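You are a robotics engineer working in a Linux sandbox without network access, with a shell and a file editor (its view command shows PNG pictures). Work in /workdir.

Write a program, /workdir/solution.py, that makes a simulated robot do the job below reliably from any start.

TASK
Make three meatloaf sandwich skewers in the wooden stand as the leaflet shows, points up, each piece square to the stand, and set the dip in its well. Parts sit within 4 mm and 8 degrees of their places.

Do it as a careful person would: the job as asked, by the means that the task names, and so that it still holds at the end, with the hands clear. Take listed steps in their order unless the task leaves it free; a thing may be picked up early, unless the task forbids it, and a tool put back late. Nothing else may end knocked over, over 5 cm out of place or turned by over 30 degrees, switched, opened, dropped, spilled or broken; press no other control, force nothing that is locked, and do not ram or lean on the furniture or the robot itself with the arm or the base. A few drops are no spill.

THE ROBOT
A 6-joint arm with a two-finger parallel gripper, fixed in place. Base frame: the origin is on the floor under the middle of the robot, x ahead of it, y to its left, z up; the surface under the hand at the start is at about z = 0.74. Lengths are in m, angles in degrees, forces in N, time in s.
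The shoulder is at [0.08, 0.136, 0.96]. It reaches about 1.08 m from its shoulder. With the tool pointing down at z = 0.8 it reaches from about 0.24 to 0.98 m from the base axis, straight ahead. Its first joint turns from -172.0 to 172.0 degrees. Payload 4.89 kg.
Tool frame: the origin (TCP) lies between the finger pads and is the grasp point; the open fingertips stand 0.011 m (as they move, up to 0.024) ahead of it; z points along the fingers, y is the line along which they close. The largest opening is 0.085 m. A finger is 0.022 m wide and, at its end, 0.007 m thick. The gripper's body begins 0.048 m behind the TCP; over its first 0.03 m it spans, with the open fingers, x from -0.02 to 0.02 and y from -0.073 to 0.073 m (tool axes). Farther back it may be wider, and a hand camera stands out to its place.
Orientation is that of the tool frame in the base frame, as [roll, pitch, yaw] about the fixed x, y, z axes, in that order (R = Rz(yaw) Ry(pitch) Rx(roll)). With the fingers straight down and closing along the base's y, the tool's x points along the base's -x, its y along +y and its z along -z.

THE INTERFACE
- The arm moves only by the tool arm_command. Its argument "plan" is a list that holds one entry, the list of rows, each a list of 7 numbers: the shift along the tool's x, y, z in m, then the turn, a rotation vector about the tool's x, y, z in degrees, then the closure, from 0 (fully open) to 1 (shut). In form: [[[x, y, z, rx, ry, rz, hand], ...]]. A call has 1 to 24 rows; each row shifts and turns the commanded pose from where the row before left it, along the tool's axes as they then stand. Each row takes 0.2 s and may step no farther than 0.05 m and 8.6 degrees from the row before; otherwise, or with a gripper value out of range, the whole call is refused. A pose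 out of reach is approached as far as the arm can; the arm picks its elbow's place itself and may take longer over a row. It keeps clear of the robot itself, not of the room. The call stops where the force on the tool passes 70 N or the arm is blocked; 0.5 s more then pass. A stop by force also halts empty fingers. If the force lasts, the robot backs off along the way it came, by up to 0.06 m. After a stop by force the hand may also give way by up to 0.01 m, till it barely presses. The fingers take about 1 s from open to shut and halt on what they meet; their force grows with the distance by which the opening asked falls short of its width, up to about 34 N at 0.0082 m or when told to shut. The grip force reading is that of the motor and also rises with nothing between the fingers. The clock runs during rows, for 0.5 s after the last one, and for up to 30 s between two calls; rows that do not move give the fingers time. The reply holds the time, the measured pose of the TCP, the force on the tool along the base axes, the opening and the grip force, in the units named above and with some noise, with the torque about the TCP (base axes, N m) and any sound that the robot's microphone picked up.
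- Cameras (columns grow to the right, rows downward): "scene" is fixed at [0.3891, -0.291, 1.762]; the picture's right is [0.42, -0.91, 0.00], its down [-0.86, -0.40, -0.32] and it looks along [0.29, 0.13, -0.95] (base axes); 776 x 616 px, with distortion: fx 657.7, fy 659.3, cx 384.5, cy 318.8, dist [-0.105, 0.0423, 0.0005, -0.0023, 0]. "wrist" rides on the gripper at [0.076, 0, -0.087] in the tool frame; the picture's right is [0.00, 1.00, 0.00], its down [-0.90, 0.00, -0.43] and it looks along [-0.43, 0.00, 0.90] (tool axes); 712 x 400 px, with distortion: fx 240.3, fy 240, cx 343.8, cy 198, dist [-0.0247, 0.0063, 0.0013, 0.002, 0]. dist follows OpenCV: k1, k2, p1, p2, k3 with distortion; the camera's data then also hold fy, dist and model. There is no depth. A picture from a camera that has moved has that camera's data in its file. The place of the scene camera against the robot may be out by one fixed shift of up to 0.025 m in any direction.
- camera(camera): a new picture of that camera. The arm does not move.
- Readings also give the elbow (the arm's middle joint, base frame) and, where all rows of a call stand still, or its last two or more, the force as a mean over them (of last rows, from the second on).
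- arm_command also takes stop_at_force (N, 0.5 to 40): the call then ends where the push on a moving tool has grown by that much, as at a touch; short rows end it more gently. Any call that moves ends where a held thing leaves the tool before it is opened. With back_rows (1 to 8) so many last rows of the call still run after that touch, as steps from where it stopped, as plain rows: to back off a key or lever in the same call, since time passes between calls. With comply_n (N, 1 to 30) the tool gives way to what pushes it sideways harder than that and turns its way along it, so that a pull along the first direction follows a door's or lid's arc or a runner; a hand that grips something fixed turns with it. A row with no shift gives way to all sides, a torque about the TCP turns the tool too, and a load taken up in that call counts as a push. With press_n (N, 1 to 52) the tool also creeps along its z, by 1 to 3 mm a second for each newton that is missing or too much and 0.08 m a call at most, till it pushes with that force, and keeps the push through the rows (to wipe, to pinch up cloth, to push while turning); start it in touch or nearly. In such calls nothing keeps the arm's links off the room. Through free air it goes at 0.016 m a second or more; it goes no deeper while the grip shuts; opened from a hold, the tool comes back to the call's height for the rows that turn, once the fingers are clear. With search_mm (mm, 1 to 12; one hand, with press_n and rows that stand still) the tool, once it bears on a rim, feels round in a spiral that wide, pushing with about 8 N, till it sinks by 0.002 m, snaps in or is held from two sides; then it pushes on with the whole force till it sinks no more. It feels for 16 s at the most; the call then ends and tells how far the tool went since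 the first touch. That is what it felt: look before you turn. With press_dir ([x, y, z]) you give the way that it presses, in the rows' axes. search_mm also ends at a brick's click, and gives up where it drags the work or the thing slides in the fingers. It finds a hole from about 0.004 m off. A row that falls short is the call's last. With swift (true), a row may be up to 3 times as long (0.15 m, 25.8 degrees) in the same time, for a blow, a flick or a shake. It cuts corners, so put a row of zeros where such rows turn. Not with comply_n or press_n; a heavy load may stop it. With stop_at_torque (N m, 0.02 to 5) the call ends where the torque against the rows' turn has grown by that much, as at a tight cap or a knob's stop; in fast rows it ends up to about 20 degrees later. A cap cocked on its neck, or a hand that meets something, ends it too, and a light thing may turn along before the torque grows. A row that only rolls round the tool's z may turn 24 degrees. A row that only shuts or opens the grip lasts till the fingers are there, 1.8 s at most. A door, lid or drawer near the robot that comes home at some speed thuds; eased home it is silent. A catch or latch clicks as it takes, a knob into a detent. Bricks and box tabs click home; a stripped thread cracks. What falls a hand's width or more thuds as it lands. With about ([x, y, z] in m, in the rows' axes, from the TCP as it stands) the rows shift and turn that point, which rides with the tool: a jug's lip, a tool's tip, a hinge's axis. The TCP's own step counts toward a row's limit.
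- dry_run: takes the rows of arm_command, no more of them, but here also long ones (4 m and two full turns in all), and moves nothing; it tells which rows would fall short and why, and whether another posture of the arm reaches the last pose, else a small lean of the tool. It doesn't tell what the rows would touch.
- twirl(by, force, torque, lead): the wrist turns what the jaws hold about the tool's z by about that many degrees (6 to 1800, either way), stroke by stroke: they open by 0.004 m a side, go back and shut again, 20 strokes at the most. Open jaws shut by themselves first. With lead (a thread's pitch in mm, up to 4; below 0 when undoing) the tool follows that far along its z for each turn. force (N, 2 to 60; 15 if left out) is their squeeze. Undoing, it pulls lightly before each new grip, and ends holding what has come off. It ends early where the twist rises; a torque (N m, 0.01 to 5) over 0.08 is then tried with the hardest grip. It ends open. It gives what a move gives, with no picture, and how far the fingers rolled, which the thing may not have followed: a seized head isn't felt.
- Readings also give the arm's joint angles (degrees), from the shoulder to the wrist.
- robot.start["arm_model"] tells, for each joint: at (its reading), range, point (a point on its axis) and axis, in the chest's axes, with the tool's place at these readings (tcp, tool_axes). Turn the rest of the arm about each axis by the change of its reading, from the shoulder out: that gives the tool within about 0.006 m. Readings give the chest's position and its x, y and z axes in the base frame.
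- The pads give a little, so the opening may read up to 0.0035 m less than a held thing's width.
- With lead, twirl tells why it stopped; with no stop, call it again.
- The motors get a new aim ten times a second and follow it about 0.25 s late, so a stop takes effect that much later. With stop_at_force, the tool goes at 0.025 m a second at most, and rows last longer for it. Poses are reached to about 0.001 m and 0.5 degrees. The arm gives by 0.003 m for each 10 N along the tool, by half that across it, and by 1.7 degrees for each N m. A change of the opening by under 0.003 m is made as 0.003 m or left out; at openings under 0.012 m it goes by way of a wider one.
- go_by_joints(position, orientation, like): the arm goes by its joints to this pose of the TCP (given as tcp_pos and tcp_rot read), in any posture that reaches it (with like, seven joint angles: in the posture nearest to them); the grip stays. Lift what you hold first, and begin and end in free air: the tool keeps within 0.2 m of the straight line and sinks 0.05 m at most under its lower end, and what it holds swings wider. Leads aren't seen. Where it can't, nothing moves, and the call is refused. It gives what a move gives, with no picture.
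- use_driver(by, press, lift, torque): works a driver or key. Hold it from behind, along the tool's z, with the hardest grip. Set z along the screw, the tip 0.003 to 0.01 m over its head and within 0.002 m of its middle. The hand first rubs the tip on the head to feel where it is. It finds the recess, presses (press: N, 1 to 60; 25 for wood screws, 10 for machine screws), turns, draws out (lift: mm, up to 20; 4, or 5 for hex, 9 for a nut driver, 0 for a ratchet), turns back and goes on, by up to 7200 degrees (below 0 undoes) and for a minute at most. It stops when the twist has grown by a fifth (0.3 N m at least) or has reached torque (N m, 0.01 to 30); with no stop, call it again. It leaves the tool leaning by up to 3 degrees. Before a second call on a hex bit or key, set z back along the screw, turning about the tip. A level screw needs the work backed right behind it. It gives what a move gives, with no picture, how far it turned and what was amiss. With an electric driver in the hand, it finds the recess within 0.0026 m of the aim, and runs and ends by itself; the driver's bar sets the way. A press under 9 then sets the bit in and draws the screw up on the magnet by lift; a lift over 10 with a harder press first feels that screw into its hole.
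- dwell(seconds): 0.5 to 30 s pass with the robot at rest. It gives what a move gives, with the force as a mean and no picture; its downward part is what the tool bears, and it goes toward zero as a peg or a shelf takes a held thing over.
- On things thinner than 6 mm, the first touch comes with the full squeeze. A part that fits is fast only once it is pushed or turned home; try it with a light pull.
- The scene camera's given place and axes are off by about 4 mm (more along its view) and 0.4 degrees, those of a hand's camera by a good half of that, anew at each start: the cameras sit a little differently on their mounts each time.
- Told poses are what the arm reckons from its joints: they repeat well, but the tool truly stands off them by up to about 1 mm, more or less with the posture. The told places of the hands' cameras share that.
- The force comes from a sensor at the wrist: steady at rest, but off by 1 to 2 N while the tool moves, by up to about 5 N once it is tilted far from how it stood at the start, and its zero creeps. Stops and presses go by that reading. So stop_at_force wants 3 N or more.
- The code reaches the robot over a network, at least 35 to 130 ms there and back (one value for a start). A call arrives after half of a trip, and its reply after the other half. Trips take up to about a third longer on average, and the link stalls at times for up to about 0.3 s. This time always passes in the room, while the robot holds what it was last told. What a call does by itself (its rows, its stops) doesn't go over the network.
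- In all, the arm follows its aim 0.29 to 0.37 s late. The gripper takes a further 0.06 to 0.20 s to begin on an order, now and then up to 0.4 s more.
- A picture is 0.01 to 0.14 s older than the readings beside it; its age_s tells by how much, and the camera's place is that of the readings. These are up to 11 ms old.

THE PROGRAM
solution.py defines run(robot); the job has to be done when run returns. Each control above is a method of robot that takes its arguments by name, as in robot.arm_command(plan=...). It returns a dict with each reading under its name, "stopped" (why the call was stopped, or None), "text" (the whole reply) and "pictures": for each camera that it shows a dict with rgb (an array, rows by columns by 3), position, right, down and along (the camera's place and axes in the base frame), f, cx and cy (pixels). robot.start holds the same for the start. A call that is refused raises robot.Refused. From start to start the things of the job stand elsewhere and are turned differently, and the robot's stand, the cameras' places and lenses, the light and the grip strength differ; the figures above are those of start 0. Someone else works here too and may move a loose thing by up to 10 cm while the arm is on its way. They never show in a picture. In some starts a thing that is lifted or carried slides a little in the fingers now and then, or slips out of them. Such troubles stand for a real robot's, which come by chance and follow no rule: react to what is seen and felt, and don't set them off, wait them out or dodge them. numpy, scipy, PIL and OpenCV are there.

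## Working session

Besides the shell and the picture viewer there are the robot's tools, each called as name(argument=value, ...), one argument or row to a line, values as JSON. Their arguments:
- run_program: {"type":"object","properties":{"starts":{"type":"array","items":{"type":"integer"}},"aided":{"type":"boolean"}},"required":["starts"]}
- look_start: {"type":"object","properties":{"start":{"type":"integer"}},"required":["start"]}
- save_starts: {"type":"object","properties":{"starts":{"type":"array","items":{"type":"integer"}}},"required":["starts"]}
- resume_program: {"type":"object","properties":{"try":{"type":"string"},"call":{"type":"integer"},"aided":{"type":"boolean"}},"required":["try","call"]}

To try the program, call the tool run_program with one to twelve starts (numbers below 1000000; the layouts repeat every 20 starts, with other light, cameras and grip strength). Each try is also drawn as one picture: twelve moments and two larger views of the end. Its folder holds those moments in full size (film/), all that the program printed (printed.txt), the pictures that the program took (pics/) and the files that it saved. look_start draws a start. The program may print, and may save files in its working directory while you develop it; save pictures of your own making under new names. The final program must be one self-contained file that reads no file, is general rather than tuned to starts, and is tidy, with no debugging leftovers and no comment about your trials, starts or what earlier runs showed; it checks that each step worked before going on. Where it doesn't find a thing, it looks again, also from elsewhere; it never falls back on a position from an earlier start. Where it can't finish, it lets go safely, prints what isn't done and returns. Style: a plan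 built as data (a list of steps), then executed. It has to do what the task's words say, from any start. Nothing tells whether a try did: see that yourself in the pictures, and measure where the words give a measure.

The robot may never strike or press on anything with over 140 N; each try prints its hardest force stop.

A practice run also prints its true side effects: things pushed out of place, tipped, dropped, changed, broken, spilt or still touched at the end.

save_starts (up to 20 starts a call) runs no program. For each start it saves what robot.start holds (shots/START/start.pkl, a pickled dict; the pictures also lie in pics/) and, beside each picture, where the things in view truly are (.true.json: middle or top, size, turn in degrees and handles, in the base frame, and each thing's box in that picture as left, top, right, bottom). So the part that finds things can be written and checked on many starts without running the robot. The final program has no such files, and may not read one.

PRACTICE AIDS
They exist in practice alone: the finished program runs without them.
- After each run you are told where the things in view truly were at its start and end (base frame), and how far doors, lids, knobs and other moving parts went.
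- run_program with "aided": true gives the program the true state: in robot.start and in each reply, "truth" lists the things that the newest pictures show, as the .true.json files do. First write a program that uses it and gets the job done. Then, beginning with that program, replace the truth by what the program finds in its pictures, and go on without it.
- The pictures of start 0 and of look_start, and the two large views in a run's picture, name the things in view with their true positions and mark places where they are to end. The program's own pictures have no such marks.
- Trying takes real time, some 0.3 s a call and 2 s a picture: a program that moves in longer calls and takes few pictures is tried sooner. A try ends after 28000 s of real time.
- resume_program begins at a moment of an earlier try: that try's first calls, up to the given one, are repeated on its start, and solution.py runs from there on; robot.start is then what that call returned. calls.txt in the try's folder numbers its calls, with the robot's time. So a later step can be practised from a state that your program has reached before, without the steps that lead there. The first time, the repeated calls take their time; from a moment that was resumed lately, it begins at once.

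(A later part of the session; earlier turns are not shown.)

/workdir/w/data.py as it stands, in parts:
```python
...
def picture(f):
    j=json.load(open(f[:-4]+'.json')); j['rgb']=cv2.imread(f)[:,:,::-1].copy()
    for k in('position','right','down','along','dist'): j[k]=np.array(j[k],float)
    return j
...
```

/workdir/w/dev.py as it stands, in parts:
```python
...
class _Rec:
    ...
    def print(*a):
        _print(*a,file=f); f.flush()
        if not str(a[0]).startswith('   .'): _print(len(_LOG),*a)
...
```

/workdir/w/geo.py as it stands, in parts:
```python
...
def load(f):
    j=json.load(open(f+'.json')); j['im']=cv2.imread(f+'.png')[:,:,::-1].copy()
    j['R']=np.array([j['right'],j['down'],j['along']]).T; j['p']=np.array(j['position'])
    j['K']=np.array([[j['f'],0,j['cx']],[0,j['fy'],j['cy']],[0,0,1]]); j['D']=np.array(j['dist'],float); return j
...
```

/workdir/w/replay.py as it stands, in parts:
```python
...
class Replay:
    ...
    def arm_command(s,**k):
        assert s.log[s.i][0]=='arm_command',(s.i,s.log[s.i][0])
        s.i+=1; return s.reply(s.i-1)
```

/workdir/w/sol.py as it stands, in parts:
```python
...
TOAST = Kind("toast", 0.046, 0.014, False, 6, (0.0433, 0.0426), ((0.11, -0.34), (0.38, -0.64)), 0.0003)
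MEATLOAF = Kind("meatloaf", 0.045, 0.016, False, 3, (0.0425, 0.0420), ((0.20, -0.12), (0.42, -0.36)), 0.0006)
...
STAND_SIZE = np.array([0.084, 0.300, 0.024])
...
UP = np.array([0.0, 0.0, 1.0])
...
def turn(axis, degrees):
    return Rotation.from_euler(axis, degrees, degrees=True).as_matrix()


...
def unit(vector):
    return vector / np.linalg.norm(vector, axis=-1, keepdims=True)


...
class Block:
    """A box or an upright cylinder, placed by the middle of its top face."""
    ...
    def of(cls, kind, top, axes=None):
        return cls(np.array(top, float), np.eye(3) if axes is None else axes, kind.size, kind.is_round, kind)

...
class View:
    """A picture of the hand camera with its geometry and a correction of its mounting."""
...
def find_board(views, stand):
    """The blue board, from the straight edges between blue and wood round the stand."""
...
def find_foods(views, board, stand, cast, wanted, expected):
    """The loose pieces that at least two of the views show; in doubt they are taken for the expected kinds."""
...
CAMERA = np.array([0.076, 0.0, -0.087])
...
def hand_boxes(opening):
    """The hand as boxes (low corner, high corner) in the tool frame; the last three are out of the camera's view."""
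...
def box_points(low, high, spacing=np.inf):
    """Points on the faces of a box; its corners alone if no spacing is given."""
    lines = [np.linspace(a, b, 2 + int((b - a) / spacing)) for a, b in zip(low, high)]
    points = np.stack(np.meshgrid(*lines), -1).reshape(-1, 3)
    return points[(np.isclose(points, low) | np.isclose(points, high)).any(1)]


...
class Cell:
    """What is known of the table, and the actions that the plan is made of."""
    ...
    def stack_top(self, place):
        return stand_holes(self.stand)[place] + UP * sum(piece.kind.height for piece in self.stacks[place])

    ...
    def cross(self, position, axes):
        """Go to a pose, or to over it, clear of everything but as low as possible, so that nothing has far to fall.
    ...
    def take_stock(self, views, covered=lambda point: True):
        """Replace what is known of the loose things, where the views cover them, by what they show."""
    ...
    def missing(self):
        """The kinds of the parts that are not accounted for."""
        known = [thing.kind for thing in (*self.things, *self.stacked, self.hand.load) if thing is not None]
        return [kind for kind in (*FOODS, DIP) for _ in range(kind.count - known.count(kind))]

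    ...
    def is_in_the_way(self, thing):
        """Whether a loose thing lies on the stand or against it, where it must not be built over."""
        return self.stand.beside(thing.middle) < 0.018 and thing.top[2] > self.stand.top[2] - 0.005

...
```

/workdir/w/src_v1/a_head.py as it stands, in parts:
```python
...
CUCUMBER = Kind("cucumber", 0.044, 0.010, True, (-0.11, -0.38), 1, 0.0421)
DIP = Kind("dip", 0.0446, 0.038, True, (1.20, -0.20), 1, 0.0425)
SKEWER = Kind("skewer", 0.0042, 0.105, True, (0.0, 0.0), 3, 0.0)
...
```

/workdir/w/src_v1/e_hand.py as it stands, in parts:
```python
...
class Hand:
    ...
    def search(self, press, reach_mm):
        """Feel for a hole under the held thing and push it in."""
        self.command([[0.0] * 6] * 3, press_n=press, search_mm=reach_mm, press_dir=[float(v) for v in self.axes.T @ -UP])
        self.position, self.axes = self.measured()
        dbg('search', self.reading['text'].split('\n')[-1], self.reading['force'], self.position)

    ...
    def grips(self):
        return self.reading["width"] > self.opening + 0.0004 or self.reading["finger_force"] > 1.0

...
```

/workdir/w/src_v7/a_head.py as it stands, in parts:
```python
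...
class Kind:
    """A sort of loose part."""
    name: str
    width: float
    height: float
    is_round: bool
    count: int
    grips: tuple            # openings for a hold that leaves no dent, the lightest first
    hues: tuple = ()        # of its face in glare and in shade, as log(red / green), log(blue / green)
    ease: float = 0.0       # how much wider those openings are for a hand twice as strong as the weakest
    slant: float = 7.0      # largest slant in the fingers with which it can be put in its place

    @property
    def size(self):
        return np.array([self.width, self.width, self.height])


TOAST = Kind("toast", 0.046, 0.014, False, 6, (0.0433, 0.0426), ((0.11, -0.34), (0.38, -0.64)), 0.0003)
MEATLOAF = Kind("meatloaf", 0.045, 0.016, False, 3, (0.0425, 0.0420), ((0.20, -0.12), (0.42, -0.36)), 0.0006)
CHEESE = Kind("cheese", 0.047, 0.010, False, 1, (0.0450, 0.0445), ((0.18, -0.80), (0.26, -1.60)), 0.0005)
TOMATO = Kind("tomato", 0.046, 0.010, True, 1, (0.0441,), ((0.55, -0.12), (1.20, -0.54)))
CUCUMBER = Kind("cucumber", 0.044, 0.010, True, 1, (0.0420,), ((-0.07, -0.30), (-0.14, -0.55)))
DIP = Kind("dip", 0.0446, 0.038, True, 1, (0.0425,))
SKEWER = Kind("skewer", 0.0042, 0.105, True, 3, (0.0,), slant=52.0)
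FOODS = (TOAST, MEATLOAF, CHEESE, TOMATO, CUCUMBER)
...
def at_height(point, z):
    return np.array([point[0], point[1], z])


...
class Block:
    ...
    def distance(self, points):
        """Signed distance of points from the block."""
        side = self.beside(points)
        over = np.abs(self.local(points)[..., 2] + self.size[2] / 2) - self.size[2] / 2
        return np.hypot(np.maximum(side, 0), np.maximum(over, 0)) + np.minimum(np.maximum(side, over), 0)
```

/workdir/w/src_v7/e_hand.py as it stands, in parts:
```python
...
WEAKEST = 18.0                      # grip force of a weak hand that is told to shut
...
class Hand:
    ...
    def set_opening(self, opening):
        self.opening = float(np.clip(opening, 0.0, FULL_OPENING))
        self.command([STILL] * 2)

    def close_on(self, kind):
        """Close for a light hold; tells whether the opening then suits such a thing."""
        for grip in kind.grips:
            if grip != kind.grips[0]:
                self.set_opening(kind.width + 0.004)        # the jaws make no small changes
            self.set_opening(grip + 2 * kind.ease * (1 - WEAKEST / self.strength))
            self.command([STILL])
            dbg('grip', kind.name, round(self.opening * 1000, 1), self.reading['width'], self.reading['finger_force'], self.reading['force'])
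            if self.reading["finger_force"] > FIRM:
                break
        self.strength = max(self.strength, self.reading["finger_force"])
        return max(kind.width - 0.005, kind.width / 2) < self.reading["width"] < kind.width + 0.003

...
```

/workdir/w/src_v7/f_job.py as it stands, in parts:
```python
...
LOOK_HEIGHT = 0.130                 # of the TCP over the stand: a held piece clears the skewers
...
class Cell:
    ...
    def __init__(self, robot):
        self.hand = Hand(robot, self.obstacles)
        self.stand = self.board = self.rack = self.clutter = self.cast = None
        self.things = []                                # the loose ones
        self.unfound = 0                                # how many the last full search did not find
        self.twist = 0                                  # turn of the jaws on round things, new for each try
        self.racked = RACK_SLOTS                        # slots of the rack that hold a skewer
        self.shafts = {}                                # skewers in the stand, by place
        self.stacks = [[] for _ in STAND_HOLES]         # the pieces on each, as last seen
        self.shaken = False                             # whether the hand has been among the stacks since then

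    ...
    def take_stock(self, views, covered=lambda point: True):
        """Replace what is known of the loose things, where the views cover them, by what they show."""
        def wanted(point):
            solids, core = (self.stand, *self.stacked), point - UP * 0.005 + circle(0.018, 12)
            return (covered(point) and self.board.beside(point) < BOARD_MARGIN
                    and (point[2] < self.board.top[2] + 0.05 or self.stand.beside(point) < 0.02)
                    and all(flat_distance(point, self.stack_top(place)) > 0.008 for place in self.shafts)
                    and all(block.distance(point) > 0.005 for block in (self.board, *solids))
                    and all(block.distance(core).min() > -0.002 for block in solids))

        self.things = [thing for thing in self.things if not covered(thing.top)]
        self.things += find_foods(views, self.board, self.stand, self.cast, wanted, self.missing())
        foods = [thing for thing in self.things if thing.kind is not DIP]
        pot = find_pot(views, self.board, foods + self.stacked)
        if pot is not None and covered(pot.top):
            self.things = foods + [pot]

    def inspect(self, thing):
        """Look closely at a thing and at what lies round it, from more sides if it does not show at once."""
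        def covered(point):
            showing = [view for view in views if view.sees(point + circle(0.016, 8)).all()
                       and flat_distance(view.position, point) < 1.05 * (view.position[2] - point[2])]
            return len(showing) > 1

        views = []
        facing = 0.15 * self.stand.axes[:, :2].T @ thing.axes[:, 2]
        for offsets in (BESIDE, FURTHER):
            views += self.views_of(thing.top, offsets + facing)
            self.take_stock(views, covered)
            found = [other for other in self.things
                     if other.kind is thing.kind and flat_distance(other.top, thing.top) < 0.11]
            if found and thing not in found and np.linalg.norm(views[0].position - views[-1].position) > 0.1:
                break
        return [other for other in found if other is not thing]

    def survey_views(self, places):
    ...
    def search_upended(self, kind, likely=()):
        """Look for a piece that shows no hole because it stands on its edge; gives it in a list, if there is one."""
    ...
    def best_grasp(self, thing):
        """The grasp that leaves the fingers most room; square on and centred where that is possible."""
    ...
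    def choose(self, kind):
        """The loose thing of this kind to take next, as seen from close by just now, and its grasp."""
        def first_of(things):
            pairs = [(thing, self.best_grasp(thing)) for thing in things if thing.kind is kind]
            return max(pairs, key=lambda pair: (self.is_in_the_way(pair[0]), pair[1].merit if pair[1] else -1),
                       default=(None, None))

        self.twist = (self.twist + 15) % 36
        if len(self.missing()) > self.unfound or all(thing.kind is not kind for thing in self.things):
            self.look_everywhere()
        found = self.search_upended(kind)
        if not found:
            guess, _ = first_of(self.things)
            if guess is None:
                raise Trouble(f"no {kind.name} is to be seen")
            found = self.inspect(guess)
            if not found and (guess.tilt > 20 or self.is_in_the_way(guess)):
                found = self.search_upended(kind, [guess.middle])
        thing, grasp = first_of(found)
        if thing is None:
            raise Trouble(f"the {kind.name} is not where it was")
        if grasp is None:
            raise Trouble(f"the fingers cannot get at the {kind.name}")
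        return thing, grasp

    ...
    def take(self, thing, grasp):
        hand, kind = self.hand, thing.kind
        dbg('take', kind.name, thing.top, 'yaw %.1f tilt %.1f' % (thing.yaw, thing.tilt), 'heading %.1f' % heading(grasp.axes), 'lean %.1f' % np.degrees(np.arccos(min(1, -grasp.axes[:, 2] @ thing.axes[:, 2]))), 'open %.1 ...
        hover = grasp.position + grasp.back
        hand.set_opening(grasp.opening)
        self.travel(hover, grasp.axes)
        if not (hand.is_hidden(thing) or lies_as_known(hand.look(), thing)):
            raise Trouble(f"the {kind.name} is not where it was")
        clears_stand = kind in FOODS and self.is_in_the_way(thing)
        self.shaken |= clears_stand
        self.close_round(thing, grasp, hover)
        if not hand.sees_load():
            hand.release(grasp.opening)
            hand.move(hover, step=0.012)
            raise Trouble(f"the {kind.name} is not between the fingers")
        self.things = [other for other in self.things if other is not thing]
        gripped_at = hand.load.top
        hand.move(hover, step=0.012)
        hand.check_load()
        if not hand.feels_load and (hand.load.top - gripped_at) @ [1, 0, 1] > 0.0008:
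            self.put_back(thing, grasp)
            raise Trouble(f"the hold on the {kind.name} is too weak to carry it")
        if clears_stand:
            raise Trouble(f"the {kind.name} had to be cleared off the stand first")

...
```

View /workdir/w/m0.png

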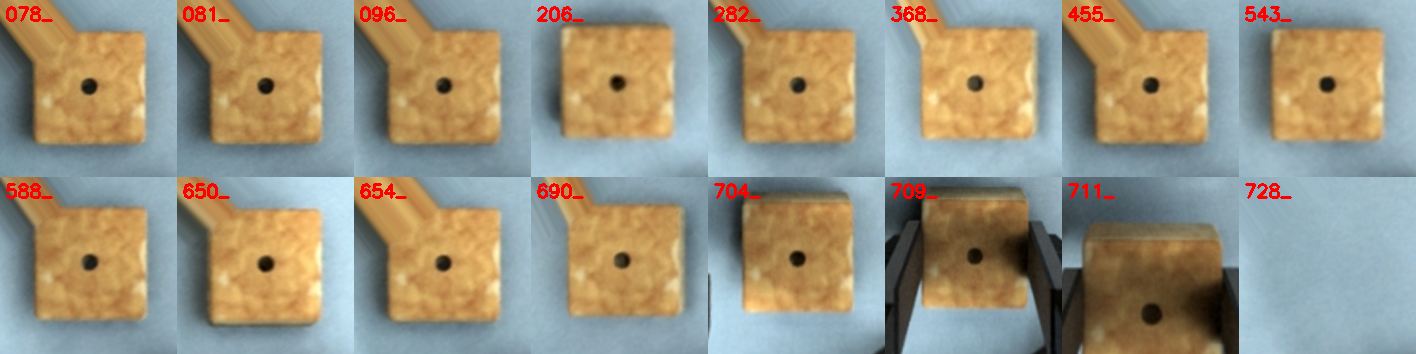

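```bash
cd /workdir && python3 - <<'E'
import glob
r='033_start124'
fs=sorted(glob.glob(f'runs/{r}/pics/*_wrist.png'),key=lambda f:int(f.split('/')[-1].split('_')[0]))
calls=[l.split() for l in open(f'runs/{r}/calls.txt') if l[0].isdigit()]
cams=[c for c in calls if c[3]=='camera']
m=dict(zip([c[0] for c in cams],fs[len(fs)-len(cams):]))
for c in calls:
    if 688<int(c[0])<706 or 648<int(c[0])<660 or 730<int(c[0])<746: print(c[0],c[1],c[3][:3],m.get(c[0],'').split('/')[-1][:4],end=' | ')
E
python3 - <<'E'
import glob,re,numpy as np,collections
rows=[]
for f in sorted(glob.glob('/workdir/runs/03[0-9]*/full.txt'))+sorted(glob.glob('/workdir/runs/02[4-9]*/full.txt')):
    st=0; out=[]
    for l in open(f):
        m=re.search(r'\. (\d+) grip (\w+) (\S+) (\S+) (\S+)',l)
        if m:
            if m.group(2)=='skewer': st=max(st,float(m.group(5)))
            elif m.group(2)=='toast': out.append(f"{m.group(3)}:{m.group(5)}")
    print(f.split('/')[3],st,' '.join(out))
E
```

```text
649 820.0 arm  | 650 821.2 arm  | 651 824.6 arm  | 652 824.6 cam 704_ | 653 826.6 arm  | 654 826.7 cam 706_ | 655 828.5 arm  | 656 830.4 arm  | 657 830.5 cam 709_ | 658 832.5 arm  | 659 834.2 arm  | 689 870.8 arm  | 690 872.8 arm  | 691 872.8 cam 744_ | 692 874.8 arm  | 693 874.8 cam 746_ | 694 876.8 arm  | 695 876.8 cam 748_ | 696 878.8 arm  | 697 878.8 cam 750_ | 698 880.5 arm  | 699 880.6 cam 752_ | 700 882.5 arm  | 701 882.6 cam 754_ | 702 884.5 arm  | 703 884.6 cam 756_ | 704 886.5 arm  | 705 886.6 cam 758_ | 731 923.5 arm  | 732 925.5 arm  | 733 925.5 cam 787_ | 734 927.5 arm  | 735 927.5 cam 789_ | 736 929.5 arm  | 737 929.5 cam 791_ | 738 931.5 arm  | 739 931.5 cam 793_ | 740 933.3 arm  | 741 933.3 cam 795_ | 742 935.2 arm  | 743 935.3 cam 797_ | 744 937.2 arm  | 745 937.3 cam 799_ | 030_start60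 17.3 43.3:3.3 43.3:2.3 43.3:2.7 43.3:4.1 43.3:3.0 43.3:3.3 43.3:4.1 43.3:3.4 43.3:2.5
030_start63 21.4 43.3:3.7 43.3:3.2 43.3:3.0 43.3:4.3 43.3:3.1 43.3:3.0 43.3:4.3 43.3:2.5 43.3:2.3
030_start65 27.2 43.3:5.2 43.3:3.8 43.3:5.0 43.3:3.7 43.3:4.4 43.3:4.9 43.3:4.2 43.3:4.7 43.3:4.3
030_start67 19.6 43.3:3.7 43.3:4.3 43.3:2.7 43.3:4.0 43.3:3.0 43.3:4.2 43.3:3.4 43.3:4.5
030_start68 36.5 43.3:5.0 43.3:4.3 43.3:0.1 42.3:1.0 43.3:2.6
030_start71 21.7 43.3:3.9 43.3:4.4 43.3:3.6 43.3:5.0 43.3:4.8 43.3:4.3 43.3:5.6 43.3:5.1 43.3:3.3 43.3:5.9 43.3:0.0 42.3:0.0 43.3:0.1 42.3:0.1 43.3:0.1 42.3:0.1 43.3:0.1 42.3:0.2 43.3:0.1 42.3:0.2
031_start60 17.8 43.3:3.4 43.3:2.1 43.3:2.6 43.3:2.7 43.3:1.7 42.6:3.5 43.3:3.6 43.3:3.2 43.3:0.1 42.6:0.1 43.3:3.6 43.3:3.5
031_start63 21.4 43.4:2.5 43.4:2.6 43.4:2.3 43.4:2.6 43.4:2.1 43.4:3.3 43.4:3.4 43.4:2.9 43.4:2.3
031_start68 36.0 43.6:6.0 43.6:5.8 43.6:5.0 43.6:5.7 43.6:5.8 43.6:3.8 43.6:2.0 42.9:1.5 43.6:3.9 43.6:4.7 43.6:3.6 43.6:4.4 43.6:4.0
031_start71 21.3 43.4:4.6 43.4:3.4 43.4:5.1 43.4:3.4 43.4:4.2 43.4:4.1 43.4:2.9 43.4:4.5 43.4:2.9 43.4:3.6 43.4:4.2
034_start121 16.8 43.3:3.2 43.3:2.4 43.3:3.1 43.3:4.7 43.3:3.0 43.3:4.5
034_start124 39.9 43.6:3.0 43.6:4.2 43.6:3.4 43.6:3.2 43.6:4.4 43.6:4.3
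024_start62 27.5 43.3:4.1 43.3:3.6 43.3:2.9 43.3:3.8 43.3:3.6 43.3:6.1
024_start63 21.4 43.3:3.9 43.3:3.0 43.3:3.0 43.3:3.2 43.3:2.6 43.3:2.4
024_start64 18.1 43.3:3.2 43.3:3.7 43.3:4.1 43.3:3.4 43.3:4.2 43.3:4.7
024_start65 27.0 43.3:4.6 43.3:3.8 43.3:5.0 43.3:5.6 43.3:5.3 43.3:4.1
024_start66 39.1 43.3:4.6 43.3:5.1 43.3:4.7 43.3:4.6 43.3:4.4 43.3:3.9
024_start67 19.6 43.3:4.1 43.3:3.8 43.3:3.0 43.3:4.2 43.3:3.2 43.3:4.8
024_start68 36.1 43.3:4.7 43.3:4.7 43.3:4.5 43.3:6.5 43.3:4.4 43.3:4.3 43.3:6.1
024_start69 23.7 43.3:4.7 43.3:4.6 43.3:3.8 43.3:4.3 43.3:3.9 43.3:4.2
024_start70 21.4 43.3:3.9 43.3:2.9 43.3:3.9 43.3:2.7 43.3:2.8 43.3:4.1
024_start71 21.6 43.3:4.0 43.3:5.1 43.3:3.6 43.3:3.2 43.3:4.8 43.3:3.6
024_start72 31.4 43.3:4.5 43.3:3.8 43.3:3.9 43.3:4.2 43.3:3.6 43.3:6.4
024_start73 36.9 43.3:5.5 43.3:4.8 43.3:3.9 43.3:4.6 43.3:4.4 43.3:4.7
025_start74 25.4 43.3:4.2 43.3:3.6 43.3:3.4 43.3:4.0 43.3:2.8 43.3:3.3
025_start75 18.9 43.3:2.8 43.3:2.7 43.3:4.6 43.3:3.7 43.3:2.3 43.3:4.0
025_start76 39.9 43.3:5.1 43.3:5.0 43.3:5.3 43.3:5.0 43.3:4.6 43.3:4.6
025_start77 38.0 43.3:5.0 43.3:4.6 43.3:4.0 43.3:5.0 43.3:4.1 43.3:4.4
025_start78 23.7 43.3:3.9 43.3:3.9 43.3:3.8 43.3:2.9 43.3:2.7 43.3:3.4
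025_start79 31.6 43.3:4.3 43.3:4.2 43.3:3.2 43.3:4.2 43.3:3.9 43.3:3.9
025_start80 17.6 43.3:3.2 43.3:3.9 43.3:4.2 43.3:4.3 43.3:4.2 43.3:4.3
025_start81 19.4 43.3:3.8 43.3:3.0 43.3:4.4 43.3:2.7 43.3:4.4 43.3:3.3
025_start83 39.3 43.3:4.8 43.3:4.8 43.3:5.2 43.3:4.1 43.3:3.6 43.3:4.6
025_start86 25.2 43.3:3.7 43.3:3.4 43.3:3.8 43.3:2.8 43.3:2.7 43.3:2.7
025_start88 34.5 43.3:4.6 43.3:4.2 43.3:4.2 43.3:5.0 43.3:3.9 43.3:3.9 43.3:3.5
025_start91 22.0 43.3:3.6 43.3:3.0 43.3:3.0 43.3:3.3 43.3:2.2 43.3:2.4 43.3:3.8
026_start70 21.6 43.3:4.3 43.3:3.1 43.3:3.2 43.3:3.8 43.3:3.2 43.3:4.3
026_start71 21.2 43.3:3.6 43.3:4.7 43.3:3.8 43.3:4.4 43.3:4.7 43.3:4.8 43.3:2.9
026_start74 25.2 43.3:4.1 43.3:3.8 43.3:3.7 43.3:4.2 43.3:3.2 43.3:0.2 42.3:2.9
026_start81 19.2 43.3:3.6 43.3:3.4 43.3:4.5 43.3:3.4 43.3:3.6 43.3:3.5
028_start60 17.5 43.3:3.4 43.3:2.5 43.3:1.9 42.3:4.7 43.3:3.0 43.3:3.3 43.3:2.7 43.3:2.8
028_start65 27.2 43.3:4.0 43.3:3.3 43.3:4.1 43.3:3.7 43.3:2.3 43.3:4.9 43.3:3.9 43.3:2.6 43.3:4.1 43.3:4.5 43.3:0.1 42.3:3.8 43.3:4.3 43.3:5.1
028_start67 19.3 43.3:3.8 43.3:4.6 43.3:5.2 43.3:3.1 43.3:4.2 43.3:3.5 43.3:4.5 43.3:2.7 43.3:2.9 43.3:4.3 43.3:2.8
028_start69 23.7 43.3:3.9 43.3:4.7 43.3:3.8 43.3:5.5 43.3:3.2 43.3:4.1 43.3:3.5
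029_start60 17.6 43.3:3.8 43.3:2.5 43.3:2.6
029_start65 27.6 43.3:4.2 43.3:3.4 43.3:2.7 43.3:3.8 43.3:6.1 43.3:3.7
029_start67 19.7 43.3:3.6 43.3:4.9 43.3:3.1
029_start68 36.3 43.3:5.1 43.3:4.0 43.3:4.8 43.3:0.8 42.3:2.9 43.3:4.6 43.3:4.5 43.3:0.0 42.3:0.1 43.3:6.1 43.3:5.1 43.3:4.7 43.3:6.7 43.3:5.1
```

```bash
cd /workdir && python3 - <<'E'
import glob
for r,a,b in (('033_start124',672,690),('033_start124',718,731),('034_start124',648,660)):
    fs=sorted(glob.glob(f'runs/{r}/pics/*_wrist.png'),key=lambda f:int(f.split('/')[-1].split('_')[0]))
    calls=[l.split() for l in open(f'runs/{r}/calls.txt') if l[0].isdigit()]
    cams=[c for c in calls if c[3]=='camera']
    m=dict(zip([c[0] for c in cams],fs[len(fs)-len(cams):]))
    t=0
    for c in calls:
        if a<int(c[0])<b: print(c[0],'+%.1f'%(float(c[1])-t),c[3][:3],m.get(c[0],'').split('/')[-1][:4],end=' | ')
        t=float(c[1])
    print()
E
grep -n -B4 -A6 "grip toast 43.3 0.04[0-9]* 0.2" runs/026_start74/full.txt | cut -c1-170; grep -n -B3 -A5 "grip toast 43.6 0.04[0-9]* 2.0" runs/031_start68/full.txt | cut -c1-170; cat runs/033_start124/printed.txt | head -3; grep -il "broken" runs/*/printed.txt | head
```

```text
673 +1.8 arm  | 674 +0.1 cam 726_ | 675 +1.8 arm  | 676 +1.9 arm  | 677 +1.6 arm  | 678 +0.0 cam 730_ | 679 +1.8 arm  | 680 +3.7 arm  | 681 +1.9 arm  | 682 +1.0 arm  | 683 +1.3 arm  | 684 +1.4 arm  | 685 +0.9 arm  | 686 +0.0 cam 739_ | 687 +1.6 arm  | 688 +0.1 cam 741_ | 689 +2.1 arm  | 
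719 +1.5 arm  | 720 +0.1 cam 774_ | 721 +1.7 arm  | 722 +3.7 arm  | 723 +1.6 arm  | 724 +0.9 arm  | 725 +1.4 arm  | 726 +1.3 arm  | 727 +0.9 arm  | 728 +0.1 cam 782_ | 729 +1.5 arm  | 730 +0.1 cam 784_ | 
649 +1.8 arm  | 650 +1.9 arm  | 651 +1.6 arm  | 652 +0.0 cam 704_ | 653 +1.8 arm  | 654 +3.7 arm  | 655 +1.5 arm  | 656 +1.0 arm  | 657 +0.0 cam 709_ | 658 +1.6 arm  | 659 +0.0 cam 711_ | 
212-   . 645 look_everywhere 2 []
213-   . 650 take toast [0.5517 0.3045 0.7628] yaw 84.0 tilt 26.2 heading 85.0 lean 0.0 open 58.0 merit 5.7
214-   . 654 lies_as_known (array([ 0.    , -0.3125,  0.    ]), array([0.4937]))
215-   . 657 stopped stopped in row 2: the held thing left the tool; the commande [0.4, 1.5, 0.6] [0.5522 0.3096 0.7736] 0.0455 1.2
216:   . 658 grip toast 43.3 0.0441 0.2 [0.3, 1.6, 0.5]
217-   . 661 grip toast 42.3 0.043 2.9 [0.2, 1.9, 0.6]
218-   . 662 load toast [-0.1998  0.     12.1365] [-1.375   0.     -0.0039] 2.9
219-   . 664 load toast [-1.5748  0.     12.1326] [ 0.1562 -0.0625  0.0004] 3.2
220-   . 669 load toast [-1.4185 -0.0625 12.133 ] [-0.0312 -0.0156 -0.0001] 2.7
221-   . 673 load toast [-1.4498 -0.0781 12.1329] [0.4687 0.0938 0.0013] 2.9
222-   . 675 release [0.3904 0.0168 0.1463] [0.0, 0.0, 0.4]
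323-   . 995 take toast [0.7632 0.0515 0.7617] yaw 56.6 tilt 18.9 heading -33.4 lean 0.0 open 58.0 merit 5.9
324-   . 999 lies_as_known (array([-0.6875, -0.5625,  0.    ]), array([0.4645]))
325-   . 1002 stopped stopped in row 2: the held thing left the tool; the commande [0.2, -1.5, -1.0] [0.7667 0.0511 0.7735] 0.0488 1.3
326:   . 1003 grip toast 43.6 0.0441 2.0 [-0.1, -1.6, -1.1]
327-   . 1006 grip toast 42.9 0.0435 1.5 [-0.4, -1.3, -0.7]
328-   . 1007 load toast [-0.3635  0.     12.2579] [-0.0937  0.375  -0.    ] 1.5
329-   . 1009 load toast [-0.4572  0.375  12.2579] [-0.1875 -0.     -0.0001] 2.0
330-   . 1010 load toast [-0.4572  0.375  12.2579] [-0.375  -0.0625 -0.0002] 2.0
331-   . 1012 load toast [-0.8322  0.3125 12.2577] [0.2187 0.2188 0.0001] 1.9
thread tomato on skewer 1 as layer 3: the tomato slipped out of the fingers
thread toast on skewer 2 as layer 4: the toast slipped out of the fingers
thread toast on skewer 2 as layer 4: the toast slipped out of the fingers
```

```bash
cd /workdir && cat > solution.py <<'E'
def run(robot):
    print({k: v for k, v in robot.start.items() if k in ('clock', 'tcp_pos', 'force', 'width', 'finger_force', 'stopped', 'text')})
E
```

```text
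(no output)
```

resume_program(
  try="033_start124",
  call=681,
)

```text
start 124: the program ran to its end; ended at 862 s after 0 calls; force stops 0; side effects: sk under2 broken; picture: runs/035_start124/film.png
truly, at the start (base frame, m): dip pot middle [0.465, -0.169, 0.771], turned -136.0 degrees; toast square middle [0.467, 0.184, 0.759], turned 10.0 degrees; toast square middle [0.436, 0.265, 0.759], turned 63.0 degrees; steel skewer middle [0.66, 0.019, 0.804], turned -90.0 degrees; meatloaf square middle [0.426, -0.094, 0.76], turned 67.0 degrees; tomato slice middle [0.576, -0.413, 0.754], turned 71.0 degrees; toast square middle [0.598, 0.138, 0.759], turned 68.0 degrees; toast square middle [0.55, 0.288, 0.759], turned -167.0 degrees; steel skewer middle [0.66, -0.026, 0.804], turned -90.0 degrees; meatloaf square middle [0.449, -0.392, 0.76], turned 178.0 degrees; cheese square middle [0.675, -0.398, 0.757], turned -41.0 degrees; toast square middle [0.458, 0.083, 0.759], turned -36.0 degrees; toast square middle [0.673, 0.176, 0.759], turned 57.0 degrees; steel skewer middle [0.66, -0.071, 0.804], turned -90.0 degrees; meatloaf square middle [0.678, -0.216, 0.76], turned 90.0 degrees; cucumber slice middle [0.474, -0.26, 0.757], turned -135.0 degrees
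truly, at the end (base frame, m): dip pot middle [0.465, -0.169, 0.771], turned -136.0 degrees; toast square middle [0.561, 0.058, 0.783], turned 88.0 degrees; toast square middle [0.559, -0.087, 0.783], turned 1.0 degrees; steel skewer middle [0.56, 0.058, 0.808], turned -90.0 degrees; meatloaf square middle [0.56, -0.087, 0.798], turned 0.0 degrees; tomato slice middle [0.56, 0.057, 0.811], turned -27.0 degrees; toast square middle [0.598, 0.138, 0.759], turned 68.0 degrees; toast square middle [0.56, -0.015, 0.783], turned -89.0 degrees; steel skewer middle [0.561, -0.014, 0.808], turned -90.0 degrees; meatloaf square middle [0.56, -0.014, 0.798], turned 91.0 degrees; cheese square middle [0.56, -0.014, 0.811], turned -90.0 degrees; toast square middle [0.457, 0.085, 0.759], turned -36.0 degrees; toast square middle [0.559, 0.058, 0.823], turned 0.0 degrees; steel skewer middle [0.56, -0.087, 0.808], turned -91.0 degrees; meatloaf square middle [0.56, 0.057, 0.798], turned 0.0 degrees; cucumber slice middle [0.56, -0.086, 0.811], turned 151.0 degrees
{'stopped': 'stopped in row 2: the held thing left the tool; the commanded pose is now the measured one', 'text': "clock: 862.4\ntcp_pos: [0.4586, 0.0845, 0.7773]\ntcp_rot: [-179.8, -0.1, 144.5]\nforce: [1.5, -0.5, 0.8]\nmean force: [1.46, -0.7, 1.19]\nwrist_torque: [0.09, 0.21, -0.02]\nwidth: 0.044\nfinger_force: 0.0\njoint angles: [-7.2, 15.1, 0.0, 138.4, 153.3, 90.1, 28.3]\nelbow: [0.1711, -0.0071, 1.3701]\njoints allow a turn about the tool's z of: [140.0, -200.0]\nchest position: [0.0001, 0.0, 0.9599]\nchest axes: [[1.0, 0.0, 0.0], [0.0, 1.0, 0.0], [0.0, 0.0, 1.0]]\nstopped in row 2: the held thing left the tool; the commanded pose is now the measured one", 'clock': 862.4, 'tcp_pos': [0.4586, 0.0845, 0.7773], 'force':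 [1.5, -0.5, 0.8], 'width': 0.044, 'finger_force': 0.0}
```

```bash
cd /workdir && grep -n "^FULL_OPENING\|^STILL" src/e_hand.py; cat > solution.py <<'E'
import numpy as np
def run(robot):
    def go(o,n=2):
        c=1-o/0.085
        return robot.arm_command(plan=[[[0,0,0,0,0,0,c]]*n])
    for target in (0.0436,0.0433,0.0430):
      for mode in ('two','one'):
        out=[]
        for k in range(14):
            go(0.058)
            if mode=='two': t0=go(target+0.0036)['clock']
            else: t0=go(0.058,1)['clock']
            r=go(target); s=go(target,1)
            out.append('%.1f%s/%.1f/%.1f'%(r['clock']-t0,'!' if r['stopped'] else '',s['width']*1000,s['finger_force']))
        print(mode,target,' '.join(out))
    go(0.058)
E
```

```text
3:FULL_OPENING = 0.085
13:STILL = (0.0,) * 6
```

resume_program(
  try="034_start124",
  call=188,
)

```text
start 124: the program ran to its end; ended at 628 s after 337 calls; force stops 0; side effects: none; picture: runs/036_start124/film.png
truly, at the start (base frame, m): dip pot middle [0.465, -0.169, 0.771], turned -136.0 degrees; toast square middle [0.467, 0.184, 0.759], turned 10.0 degrees; toast square middle [0.436, 0.265, 0.759], turned 63.0 degrees; steel skewer middle [0.66, 0.019, 0.804], turned -90.0 degrees; meatloaf square middle [0.426, -0.094, 0.76], turned 67.0 degrees; tomato slice middle [0.576, -0.413, 0.754], turned 71.0 degrees; toast square middle [0.598, 0.138, 0.759], turned 68.0 degrees; toast square middle [0.55, 0.288, 0.759], turned -167.0 degrees; steel skewer middle [0.66, -0.026, 0.804], turned -90.0 degrees; meatloaf square middle [0.449, -0.392, 0.76], turned 178.0 degrees; cheese square middle [0.675, -0.398, 0.757], turned -41.0 degrees; toast square middle [0.458, 0.083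, 0.759], turned -36.0 degrees; toast square middle [0.673, 0.176, 0.759], turned 57.0 degrees; steel skewer middle [0.66, -0.071, 0.804], turned -90.0 degrees; meatloaf square middle [0.678, -0.216, 0.76], turned 90.0 degrees; cucumber slice middle [0.474, -0.26, 0.757], turned -135.0 degrees
truly, at the end (base frame, m): dip pot middle [0.465, -0.169, 0.771], turned -136.0 degrees; toast square middle [0.466, 0.185, 0.759], turned 11.0 degrees; toast square middle [0.436, 0.265, 0.759], turned 63.0 degrees; steel skewer middle [0.559, 0.056, 0.808], turned -90.0 degrees; meatloaf square middle [0.426, -0.094, 0.76], turned 67.0 degrees; tomato slice middle [0.576, -0.414, 0.754], turned 70.0 degrees; toast square middle [0.598, 0.138, 0.759], turned 68.0 degrees; toast square middle [0.55, 0.288, 0.759], turned -167.0 degrees; steel skewer middle [0.559, -0.016, 0.808], turned -90.0 degrees; meatloaf square middle [0.449, -0.392, 0.76], turned 178.0 degrees; cheese square middle [0.675, -0.398, 0.757], turned -41.0 degrees; toast square middle [0.458, 0.083, 0.759], turned -36.0 degrees; toast square middle [0.673, 0.176, 0.759], turned 57.0 degrees; steel skewer middle [0.559, -0.087, 0.808], turned -90.0 degrees; meatloaf square middle [0.678, -0.216, 0.76], turned 90.0 degrees; cucumber slice middle [0.474, -0.26, 0.757], turned -135.0 degrees
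two 0.0436 1.1/44.8/3.9 1.1/44.8/3.8 1.2/44.8/3.9 1.2/44.8/4.0 1.1/44.8/4.6 1.1/44.8/4.5 1.2/44.8/4.4 1.1/44.8/4.4 1.1/44.8/4.4 1.2/44.8/5.0 1.1/44.8/4.4 1.1/44.3/2.9 1.1/44.8/4.6 1.2/44.3/3.8
one 0.0436 1.6/44.8/4.7 1.5/44.3/4.7 1.5/44.3/4.4 1.6/44.3/4.8 1.4/44.8/5.1 1.5/44.8/4.5 1.5/44.8/3.5 1.6/44.3/4.2 1.4/44.8/3.7 1.5/44.3/3.6 1.5/44.3/4.2 1.4/44.3/4.2 1.5/44.3/4.0 1.6/44.3/4.2
two 0.0433 1.3/44.8/5.0 1.3/44.8/3.9 1.3/44.8/3.8 1.2/44.8/4.3 1.3/44.8/4.1 1.3/44.8/4.5 1.3/44.8/3.9 1.4/44.8/4.6 1.3/44.8/4.7 1.4/44.8/4.5 1.6/44.8/3.8 1.6/44.8/4.5 1.3/44.8/4.6 1.3/44.8/4.2
one 0.0433 1.6/44.8/4.6 1.5/44.8/4.2 1.5/44.8/4.0 1.5/44.8/4.0 1.6/44.8/4.3 1.5/44.8/4.4 1.3/44.8/4.6 1.6/44.8/4.3 1.6/44.8/4.1 1.5/44.8/4.3 1.5/44.8/4.0 1.6/44.3/3.6 1.5/44.8/4.1 1.5/44.8/4.8
two 0.043 1.7!/43.2/0.8 1.3/43.5/1.9 1.1/43.5/3.7 1.2/43.5/1.0 1.1/43.5/3.2 1.1/43.5/1.1 1.1/43.5/3.0 1.2/43.5/1.2 1.2/43.5/2.9 1.1/43.5/1.9 1.1/43.5/3.2 1.2/43.5/1.2 1.2/43.5/3.6 1.1/43.5/1.2
one 0.043 1.5/43.5/2.8 1.6/43.5/1.0 1.6/43.2/1.6 1.5/43.5/2.1 1.5/43.5/3.5 1.6/43.5/1.4 1.3/43.5/2.4 1.5/43.5/1.2 1.6/43.5/2.5 1.3/43.5/1.6 1.4/43.5/2.9 1.5/43.5/1.5 1.5/43.5/2.4 1.6/43.5/1.3
```

```bash
cd /workdir && cp w/final_v7.py solution.py && cat > w/t_ghost.py <<'E'
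import sys; sys.path.insert(0,'w')
import glob,json,numpy as np
r='033_start121'
fs=sorted(glob.glob(f'runs/{r}/pics/*_wrist.png'),key=lambda f:int(f.split('/')[-1].split('_')[0]))
for f in fs:
    n=int(f.split('/')[-1].split('_')[0]); p=np.array(json.load(open(f[:-3]+'json'))['position'])
    if 335<n<640 and p[2]>0.99: print(n,'%.2f %.2f%s'%(p[0],p[1],' S' if p[2]>1.1 else ''),end=' | ')
E
python3 w/t_ghost.py; grep " stand \| stock " runs/034_start121/full.txt | head -3 | cut -c1-200; sed -n 1,75p src/d_things.py
```

```text
337 0.43 -0.44 | 366 0.59 0.10 | 368 0.59 -0.08 | 370 0.60 -0.15 | 372 0.60 -0.06 | 374 0.60 0.02 | 377 0.52 0.23 S | 379 0.52 0.01 S | 381 0.52 -0.21 S | 383 0.52 -0.43 S | 385 0.68 -0.43 S | 387 0.68 -0.21 S | 390 0.68 0.01 S | 392 0.68 0.23 S | 395 0.60 0.34 S | 397 0.60 0.12 S | 399 0.60 -0.10 S | 401 0.60 -0.33 S | 403 0.60 -0.55 S | 406 0.42 -0.54 S | 408 0.42 -0.32 S | 410 0.42 -0.10 S | 412 0.42 0.12 S | 414 0.42 0.34 S | 418 0.72 -0.29 | 420 0.72 -0.47 | 448 0.59 -0.15 | 450 0.59 0.03 | 452 0.60 -0.05 | 454 0.59 -0.14 | 456 0.60 -0.22 | 459 0.72 -0.40 | 461 0.72 -0.58 | 477 0.66 -0.21 | 489 0.59 -0.05 | 491 0.59 -0.23 | 493 0.60 -0.08 | 495 0.60 0.01 | 497 0.60 0.09 | 499 0.61 -0.32 | 501 0.61 -0.50 | 540 0.59 -0.08 | 542 0.59 0.10 | 544 0.60 0.02 | 546 0.60 -0.06 | 548 0.60 -0.15 | 550 0.53 -0.41 | 552 0.53 -0.59 | 583 0.59 0.03 | 585 0.59 -0.16 | 588 0.60 -0.22 | 590 0.60 -0.14 | 592 0.60 -0.05 | 594 0.43 -0.44 | 596 0.43 -0.62 | 625 0.59 -0.23 | 627 0.59 -0.05 | 629 0.60 -0.08 | 631 0.59 0.01 | 633 0.60 0.09 | 635 0.48 -0.03 | 637 0.48 -0.21 | 639 0.53 -0.23 |    . 0 STEP find the stand 0.0
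   . 21 stand [ 0.6604 -0.1042  0.7756] 0.1306740703015524 [-0.847  -0.3118  3.5656] [-0.2354  0.2899  0.1956]
   . 38 stock 12 ['cucumber'] [ 0.0794 -0.0582] [ 0.1005  0.03   -0.004 ]
# --------------------------------------------------------------------------- the loose things

@dataclass
class Sighting:
    """The hole of a piece in one view, with the look of the face round it."""
    view: View
    point: np.ndarray
    colour: np.ndarray
    uneven: float
    mottle: float


def ground_in_view(view, z, step):
    """A level grid under the camera, and where the view on it is steep enough to judge."""
    height = view.position[2] - z
    grid = plane_grid(at_height(view.position, z), (1.25 * height,) * 2, step)
    good = view.sees(grid) & (np.linalg.norm(grid - at_height(view.position, z), axis=-1) < 1.25 * height)
    rows, columns = np.flatnonzero(good.any(1)), np.flatnonzero(good.any(0))
    return grid[rows[0]:rows[-1] + 1, columns[0]:columns[-1] + 1]


def face_look(view, top):
    """The colour of a piece's face, how its hue changes round the hole, and how mottled it is."""
    colours = view.colours(top + np.stack([circle(radius, 32) for radius in (0.009, 0.0115, 0.014)], 1))
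    colour = np.median(colours, (0, 1))
    changes = np.linalg.norm(hue_of(colours).mean(1) - hue_of(colour), axis=-1)
    uneven = np.percentile(changes, 85) - 0.3 * saturation(colour) ** 2
    green = np.log(colours[..., 1] + 8.0)
    mottle = np.median(np.abs(green - (np.roll(green, 2, 0) + np.roll(green, -2, 0)) / 2))
    return colour, uneven, mottle


def saturation(colour):
    return float(np.linalg.norm(hue_of(colour)))


def hue_miss(colour, kind, cast=0.0):
    """The distance of a colour's hue from those of a kind; where red or green is clipped, it may truly be brighter."""
    boosts = (plane_grid(np.array([0.3, 0.3, 0.0]), (0.3, 0.3), 0.1) * (colour > 250)).reshape(-1, 3)
    pale, deep = np.array(kind.hues)
    hues = hue_of(colour * np.exp(boosts)) - cast - pale
    share = np.clip(hues @ (deep - pale) / np.sum((deep - pale) ** 2), 0, 1)
    return float(np.min(np.linalg.norm(hues - share[:, None] * (deep - pale), axis=1) + 0.1 * boosts.max(1)))


def looks_like(colour, kind, cast):
    return hue_miss(colour, kind, cast) < 0.08 + 0.11 * saturation(colour)


def colour_cast(views, board):
    """The tint of light and camera, read off the board."""
    grid = plane_grid(np.zeros(3), board.size[:2] / 2, 0.01) @ board.axes.T + board.top
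    colours = np.vstack([view.colours(grid)[view.sees(grid)] for view in views])
    return np.median(hue_of(colours[blueness(colours) > 0.9]), 0) - BOARD_HUE


def spot_foods(view, board_z):
    """Pierced pieces in one view: a dark dot in an evenly coloured face."""
    found = []
    for dot in find_dots(view, ground_in_view(view, board_z + 0.012, 0.001), FOOD_HOLE):
        colour, uneven, mottle = face_look(view, dot)
        if uneven < 0.35 and min(hue_miss(colour, kind) for kind in FOODS) < 0.25:
            dot = centre_dot(view, dot, FOOD_HOLE)
            if dot is not None:
                found.append(Sighting(view, dot, colour, uneven, mottle))
    return found


def match_holes(sightings, board_z):
    """Group sightings of the same hole; gives (point, sightings) for each hole."""
    def agrees(sighting, point):
        gap = np.linalg.norm(sighting.view.slide(sighting.point, point) - point)
        return gap < 0.008 * np.linalg.norm(point - sighting.view.position)

    groups = []
```

```bash
cd /workdir && sed -n 75,96p src/d_things.py && grep -n "^CAMERA" src/*.py && cat > w/t_ghost.py <<'E'
import sys; sys.path.insert(0,'w')
import glob,json,numpy as np,time
import sol
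from sol import *
from data import picture
np.set_printoptions(precision=3,suppress=True)
r='033_start121'
mount=np.r_[np.array([-0.847,-0.3118,3.5656])/1000,np.radians([-0.2354,0.2899,0.1956])]
def view(n,width=0.053):
    p=picture(f'runs/{r}/pics/{n:03d}_wrist.png')
    z=unit(-0.43*p['down']+0.9*p['along']); y=unit(p['right']); x=np.cross(y,z); axes=np.column_stack([x,y,z])
    pos=p['position']-axes@CAMERA
    return View(p,mount,[pos+box_points(*b)@axes.T for b in hand_boxes(width)[:-3]])
class R: start={'tcp_pos':[0,0,1],'tcp_rot':[180,0,180]}
c=Cell(R); c.stand=Block(np.array([0.6604,-0.1042,0.7756]),turn('z',0.13),STAND_SIZE); c.cast=np.array([0.0794,-0.0582])
A=[377,379,381,383,385,387,390,392]; B=[395,397,399,401,403,406,408,410,412,414]
va=[view(n) for n in A]; vb=[view(n) for n in B]
c.board=find_board(va,c.stand)
for pl in range(3):
    c.shafts[pl]=None
    for k in (TOAST,MEATLOAF)[:2 if pl<2 else 1]:
        c.stacks[pl].append(Block.of(k,c.stack_top(pl)+UP*k.height,c.stand.axes))
for vs in (va,va+vb):
    c.take_stock(vs)
    for t in c.things: print(t.kind.name,t.top,round(t.tilt),round(getattr(t,'merit',0),2),c.is_in_the_way(t),t.axes[:,2] if t.tilt>25 else '')
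    print([k.name for k in c.missing()])
E
time python3 w/t_ghost.py
```

```text
    groups = []
    for index, a in enumerate(sightings):
        for b in sightings[:index]:
            apart = unit(a.point - a.view.position) @ unit(b.point - b.view.position) < np.cos(np.radians(12))
            if a.view is not b.view and apart and flat_distance(a.point, b.point) < 0.08:
                point, _ = triangulate([(a.view, a.point), (b.view, b.point)])
                if -0.008 < point[2] - board_z < 0.075 and agrees(a, point):
                    group = [s for s in sightings if agrees(s, point)]
                    groups.append(group)
    holes, used = [], set()
    for group in sorted(groups, key=len, reverse=True):
        if len(group) > 1 and not used & set(map(id, group)):
            used |= set(map(id, group))
            holes.append((triangulate([(s.view, s.point) for s in group])[0], group))
    return holes


def outline(shape):
    """Points on the upper edge of a kind or a block, in runs of four, and the outward direction at each."""
    if shape.is_round:
        outward = circle(1.0, 48)
        return (outward * shape.size / 2).reshape(-1, 4, 3), outward.reshape(-1, 4, 3)
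src/e_hand.py:6:CAMERA = np.array([0.076, 0.0, -0.087])
toast [0.761 0.022 0.766] 0 0.6 False 
tomato [ 0.684 -0.412  0.761] 0 0.68 False 
toast [0.809 0.161 0.764] 19 0.47 False 
meatloaf [ 0.785 -0.377  0.767] 0 0.68 False 
toast [0.639 0.259 0.763] 20 0.51 False 
cheese [ 0.599 -0.503  0.749] 0 0.63 False 
meatloaf [ 0.791 -0.486  0.756] 0 0.61 False 
toast [ 0.656 -0.071  0.819] 51 0.45 True [-0.712 -0.314  0.628]
dip [ 0.528 -0.192  0.788] 0 0 False 
['cucumber']
toast [0.761 0.022 0.766] 0 0.61 False 
toast [0.639 0.259 0.763] 19 0.55 False 
tomato [ 0.684 -0.412  0.761] 0 0.66 False 
cheese [ 0.599 -0.503  0.749] 0 0.6 False 
meatloaf [ 0.785 -0.377  0.767] 0 0.65 False 
toast [0.809 0.161 0.764] 20 0.48 False 
meatloaf [ 0.792 -0.486  0.755] 0 0.63 False 
cucumber [ 0.511 -0.461  0.759] 34 0.63 False [-0.006 -0.563  0.827]
toast [ 0.656 -0.071  0.819] 51 0.45 True [-0.712 -0.314  0.628]
dip [ 0.528 -0.192  0.789] 0 0 False 
[]
real	0m27.891s
user	0m26.907s
sys	0m1.315s
```

```bash
cd /workdir && python3 - <<'E'
def sub(p,old,new):
    s=open(p).read(); assert s.count(old)==1,(p,old,s.count(old)); open(p,'w').write(s.replace(old,new))
A,E_,F='src/a_head.py','src/e_hand.py','src/f_job.py'
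sub(A,'''    grips: tuple            # openings for a hold that leaves no dent, the lightest first
''','''    grip: float             # opening for a hold that leaves no dent
''')
sub(A,'''how much wider those openings are for a hand''','''how much wider that opening is for a hand''')
sub(A,'6, (0.0433, 0.0426), ((0.11, -0.34), (0.38, -0.64)), 0.0003)','6, 0.0434, ((0.11, -0.34), (0.38, -0.64)), 0.0005)')
sub(A,'3, (0.0425, 0.0420), ','3, 0.0425, ')
sub(A,'1, (0.0450, 0.0445), ','1, 0.0450, ')
sub(A,'1, (0.0441,), ','1, 0.0441, ')
sub(A,'1, (0.0420,), ','1, 0.0420, ')
sub(A,'1, (0.0425,))','1, 0.0425)')
sub(A,'3, (0.0,), slant','3, 0.0, slant')
sub(E_,'''        for grip in kind.grips:
            if grip != kind.grips[0]:
                self.set_opening(kind.width + 0.004)        # the jaws make no small changes
            self.set_opening(grip + 2 * kind.ease * (1 - WEAKEST / self.strength))
''','''        lightest = kind.grip + 2 * kind.ease * (1 - WEAKEST / self.strength)
        for grip in lightest - 0.0005 * np.arange(1 if kind.is_round else 5):
            if not kind.is_round:
                self.set_opening(grip + 0.0042)     # centres a square first; the jaws make no smaller changes
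            self.set_opening(grip)
''')
sub(F,'''        self.twist = 0  ''','''        self.letdowns = []                              # places where a close look did not show what was expected
        self.twist = 0  ''')
sub(F,'''        self.things = [thing for thing in self.things if not covered(thing.top)]
        self.things += find_foods(views, self.board, self.stand, self.cast, wanted, self.missing())
''','''        def is_speared(piece):
            shafts = (np.linspace(self.stack_top(place), at_height(self.stack_top(place), self.point_z), 40)
                      for place in self.shafts)
            return any(piece.distance(shaft).min() < -0.004 for shaft in shafts)

        self.things = [thing for thing in self.things if not covered(thing.top)]
        pieces = find_foods(views, self.board, self.stand, self.cast, wanted, self.missing())
        self.things += [piece for piece in pieces if not is_speared(piece)]
''')
sub(F,'''        facing = 0.15 * self.stand.axes[:, :2].T @ thing.axes[:, 2]
''','''        height = self.stand.top[2] + LOOK_HEIGHT - CAMERA[2] - thing.top[2]
        facing = 0.66 * height * self.stand.axes[:, :2].T @ thing.axes[:, 2]
''')
sub(F,'''        return [other for other in found if other is not thing]
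''','''        self.things = [other for other in self.things if other is not thing]
        return [other for other in found if other is not thing]
''')
sub(F,'''        def first_of(things):
            pairs = [(thing, self.best_grasp(thing)) for thing in things if thing.kind is kind]
            return max(pairs, key=lambda pair: (self.is_in_the_way(pair[0]), pair[1].merit if pair[1] else -1),
                       default=(None, None))
''','''        def rank(pair):
            thing, grasp = pair
            letdowns = sum(np.linalg.norm(thing.top - place) < 0.015 for place in self.letdowns)
            return -(letdowns // 2), self.is_in_the_way(thing), grasp.merit if grasp else -1

        def first_of(things):
            pairs = [(thing, self.best_grasp(thing)) for thing in things if thing.kind is kind]
            return max(pairs, key=rank, default=(None, None))
''')
sub(F,'''            found = self.inspect(guess)
            if not found and (guess.tilt > 20 or self.is_in_the_way(guess)):
                found = self.search_upended(kind, [guess.middle])
''','''            found = self.inspect(guess)
            if not found:
                self.letdowns.append(guess.top)
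                if guess.tilt > 20 or self.is_in_the_way(guess):
                    found = self.search_upended(kind, [guess.middle])
''')
E
grep -n "grips" src/*.py; sh w/build.sh; time python3 w/t_ghost.py | grep -c "toast"; grep -n "def close_on" -A18 src/e_hand.py; grep -h "grip meatloaf\|grip cheese" runs/03[14]*/full.txt | awk '{printf "%s %s:%s | ", substr($4,1,1),$5,$7}'
```

```text
6
183:    def close_on(self, kind):
184-        """Close for a light hold; tells whether the opening then suits such a thing."""
185-        lightest = kind.grip + 2 * kind.ease * (1 - WEAKEST / self.strength)
186-        for grip in lightest - 0.0005 * np.arange(1 if kind.is_round else 5):
187-            if not kind.is_round:
188-                self.set_opening(grip + 0.0042)     # centres a square first; the jaws make no smaller changes
189-            self.set_opening(grip)
190-            self.command([STILL])
191-            dbg('grip', kind.name, round(self.opening * 1000, 1), self.reading['width'], self.reading['finger_force'], self.reading['force'])
192-            if self.reading["finger_force"] > FIRM:
193-                break
194-        self.strength = max(self.strength, self.reading["finger_force"])
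195-        return max(kind.width - 0.005, kind.width / 2) < self.reading["width"] < kind.width + 0.003
196-
197-    @property
198-    def feels_load(self):
199-        return self.reading["width"] > self.opening + 0.0006 and self.reading["finger_force"] > FIRM
200-
201-    def feels_anything(self):
m 42.5:2.3 | m 42.5:2.6 | m 42.5:3.6 | m 42.5:2.0 | m 42.0:3.5 | m 42.5:3.0 | c 45.0:3.3 | m 42.7:2.6 | m 42.7:2.5 | m 42.7:3.4 | m 42.7:2.8 | m 42.7:3.4 | c 45.2:2.7 | c 45.2:2.1 | m 43.1:2.9 | m 43.1:3.2 | m 43.1:4.0 | m 43.1:3.7 | m 43.1:4.5 | m 43.1:3.8 | c 45.5:3.2 | m 42.7:3.2 | m 42.7:4.3 | m 42.7:3.8 | m 42.7:5.4 | m 42.7:3.2 | c 45.2:3.3 | c 45.2:3.3 | c 45.2:3.2 | m 42.5:2.6 | m 42.5:4.1 | m 42.5:2.9 | m 42.5:4.2 | c 45.0:3.9 | m 43.2:2.2 | m 43.2:3.8 | m 43.2:3.7 | c 45.5:2.4 | 
real	0m19.993s
user	0m19.578s
sys	0m0.984s
```

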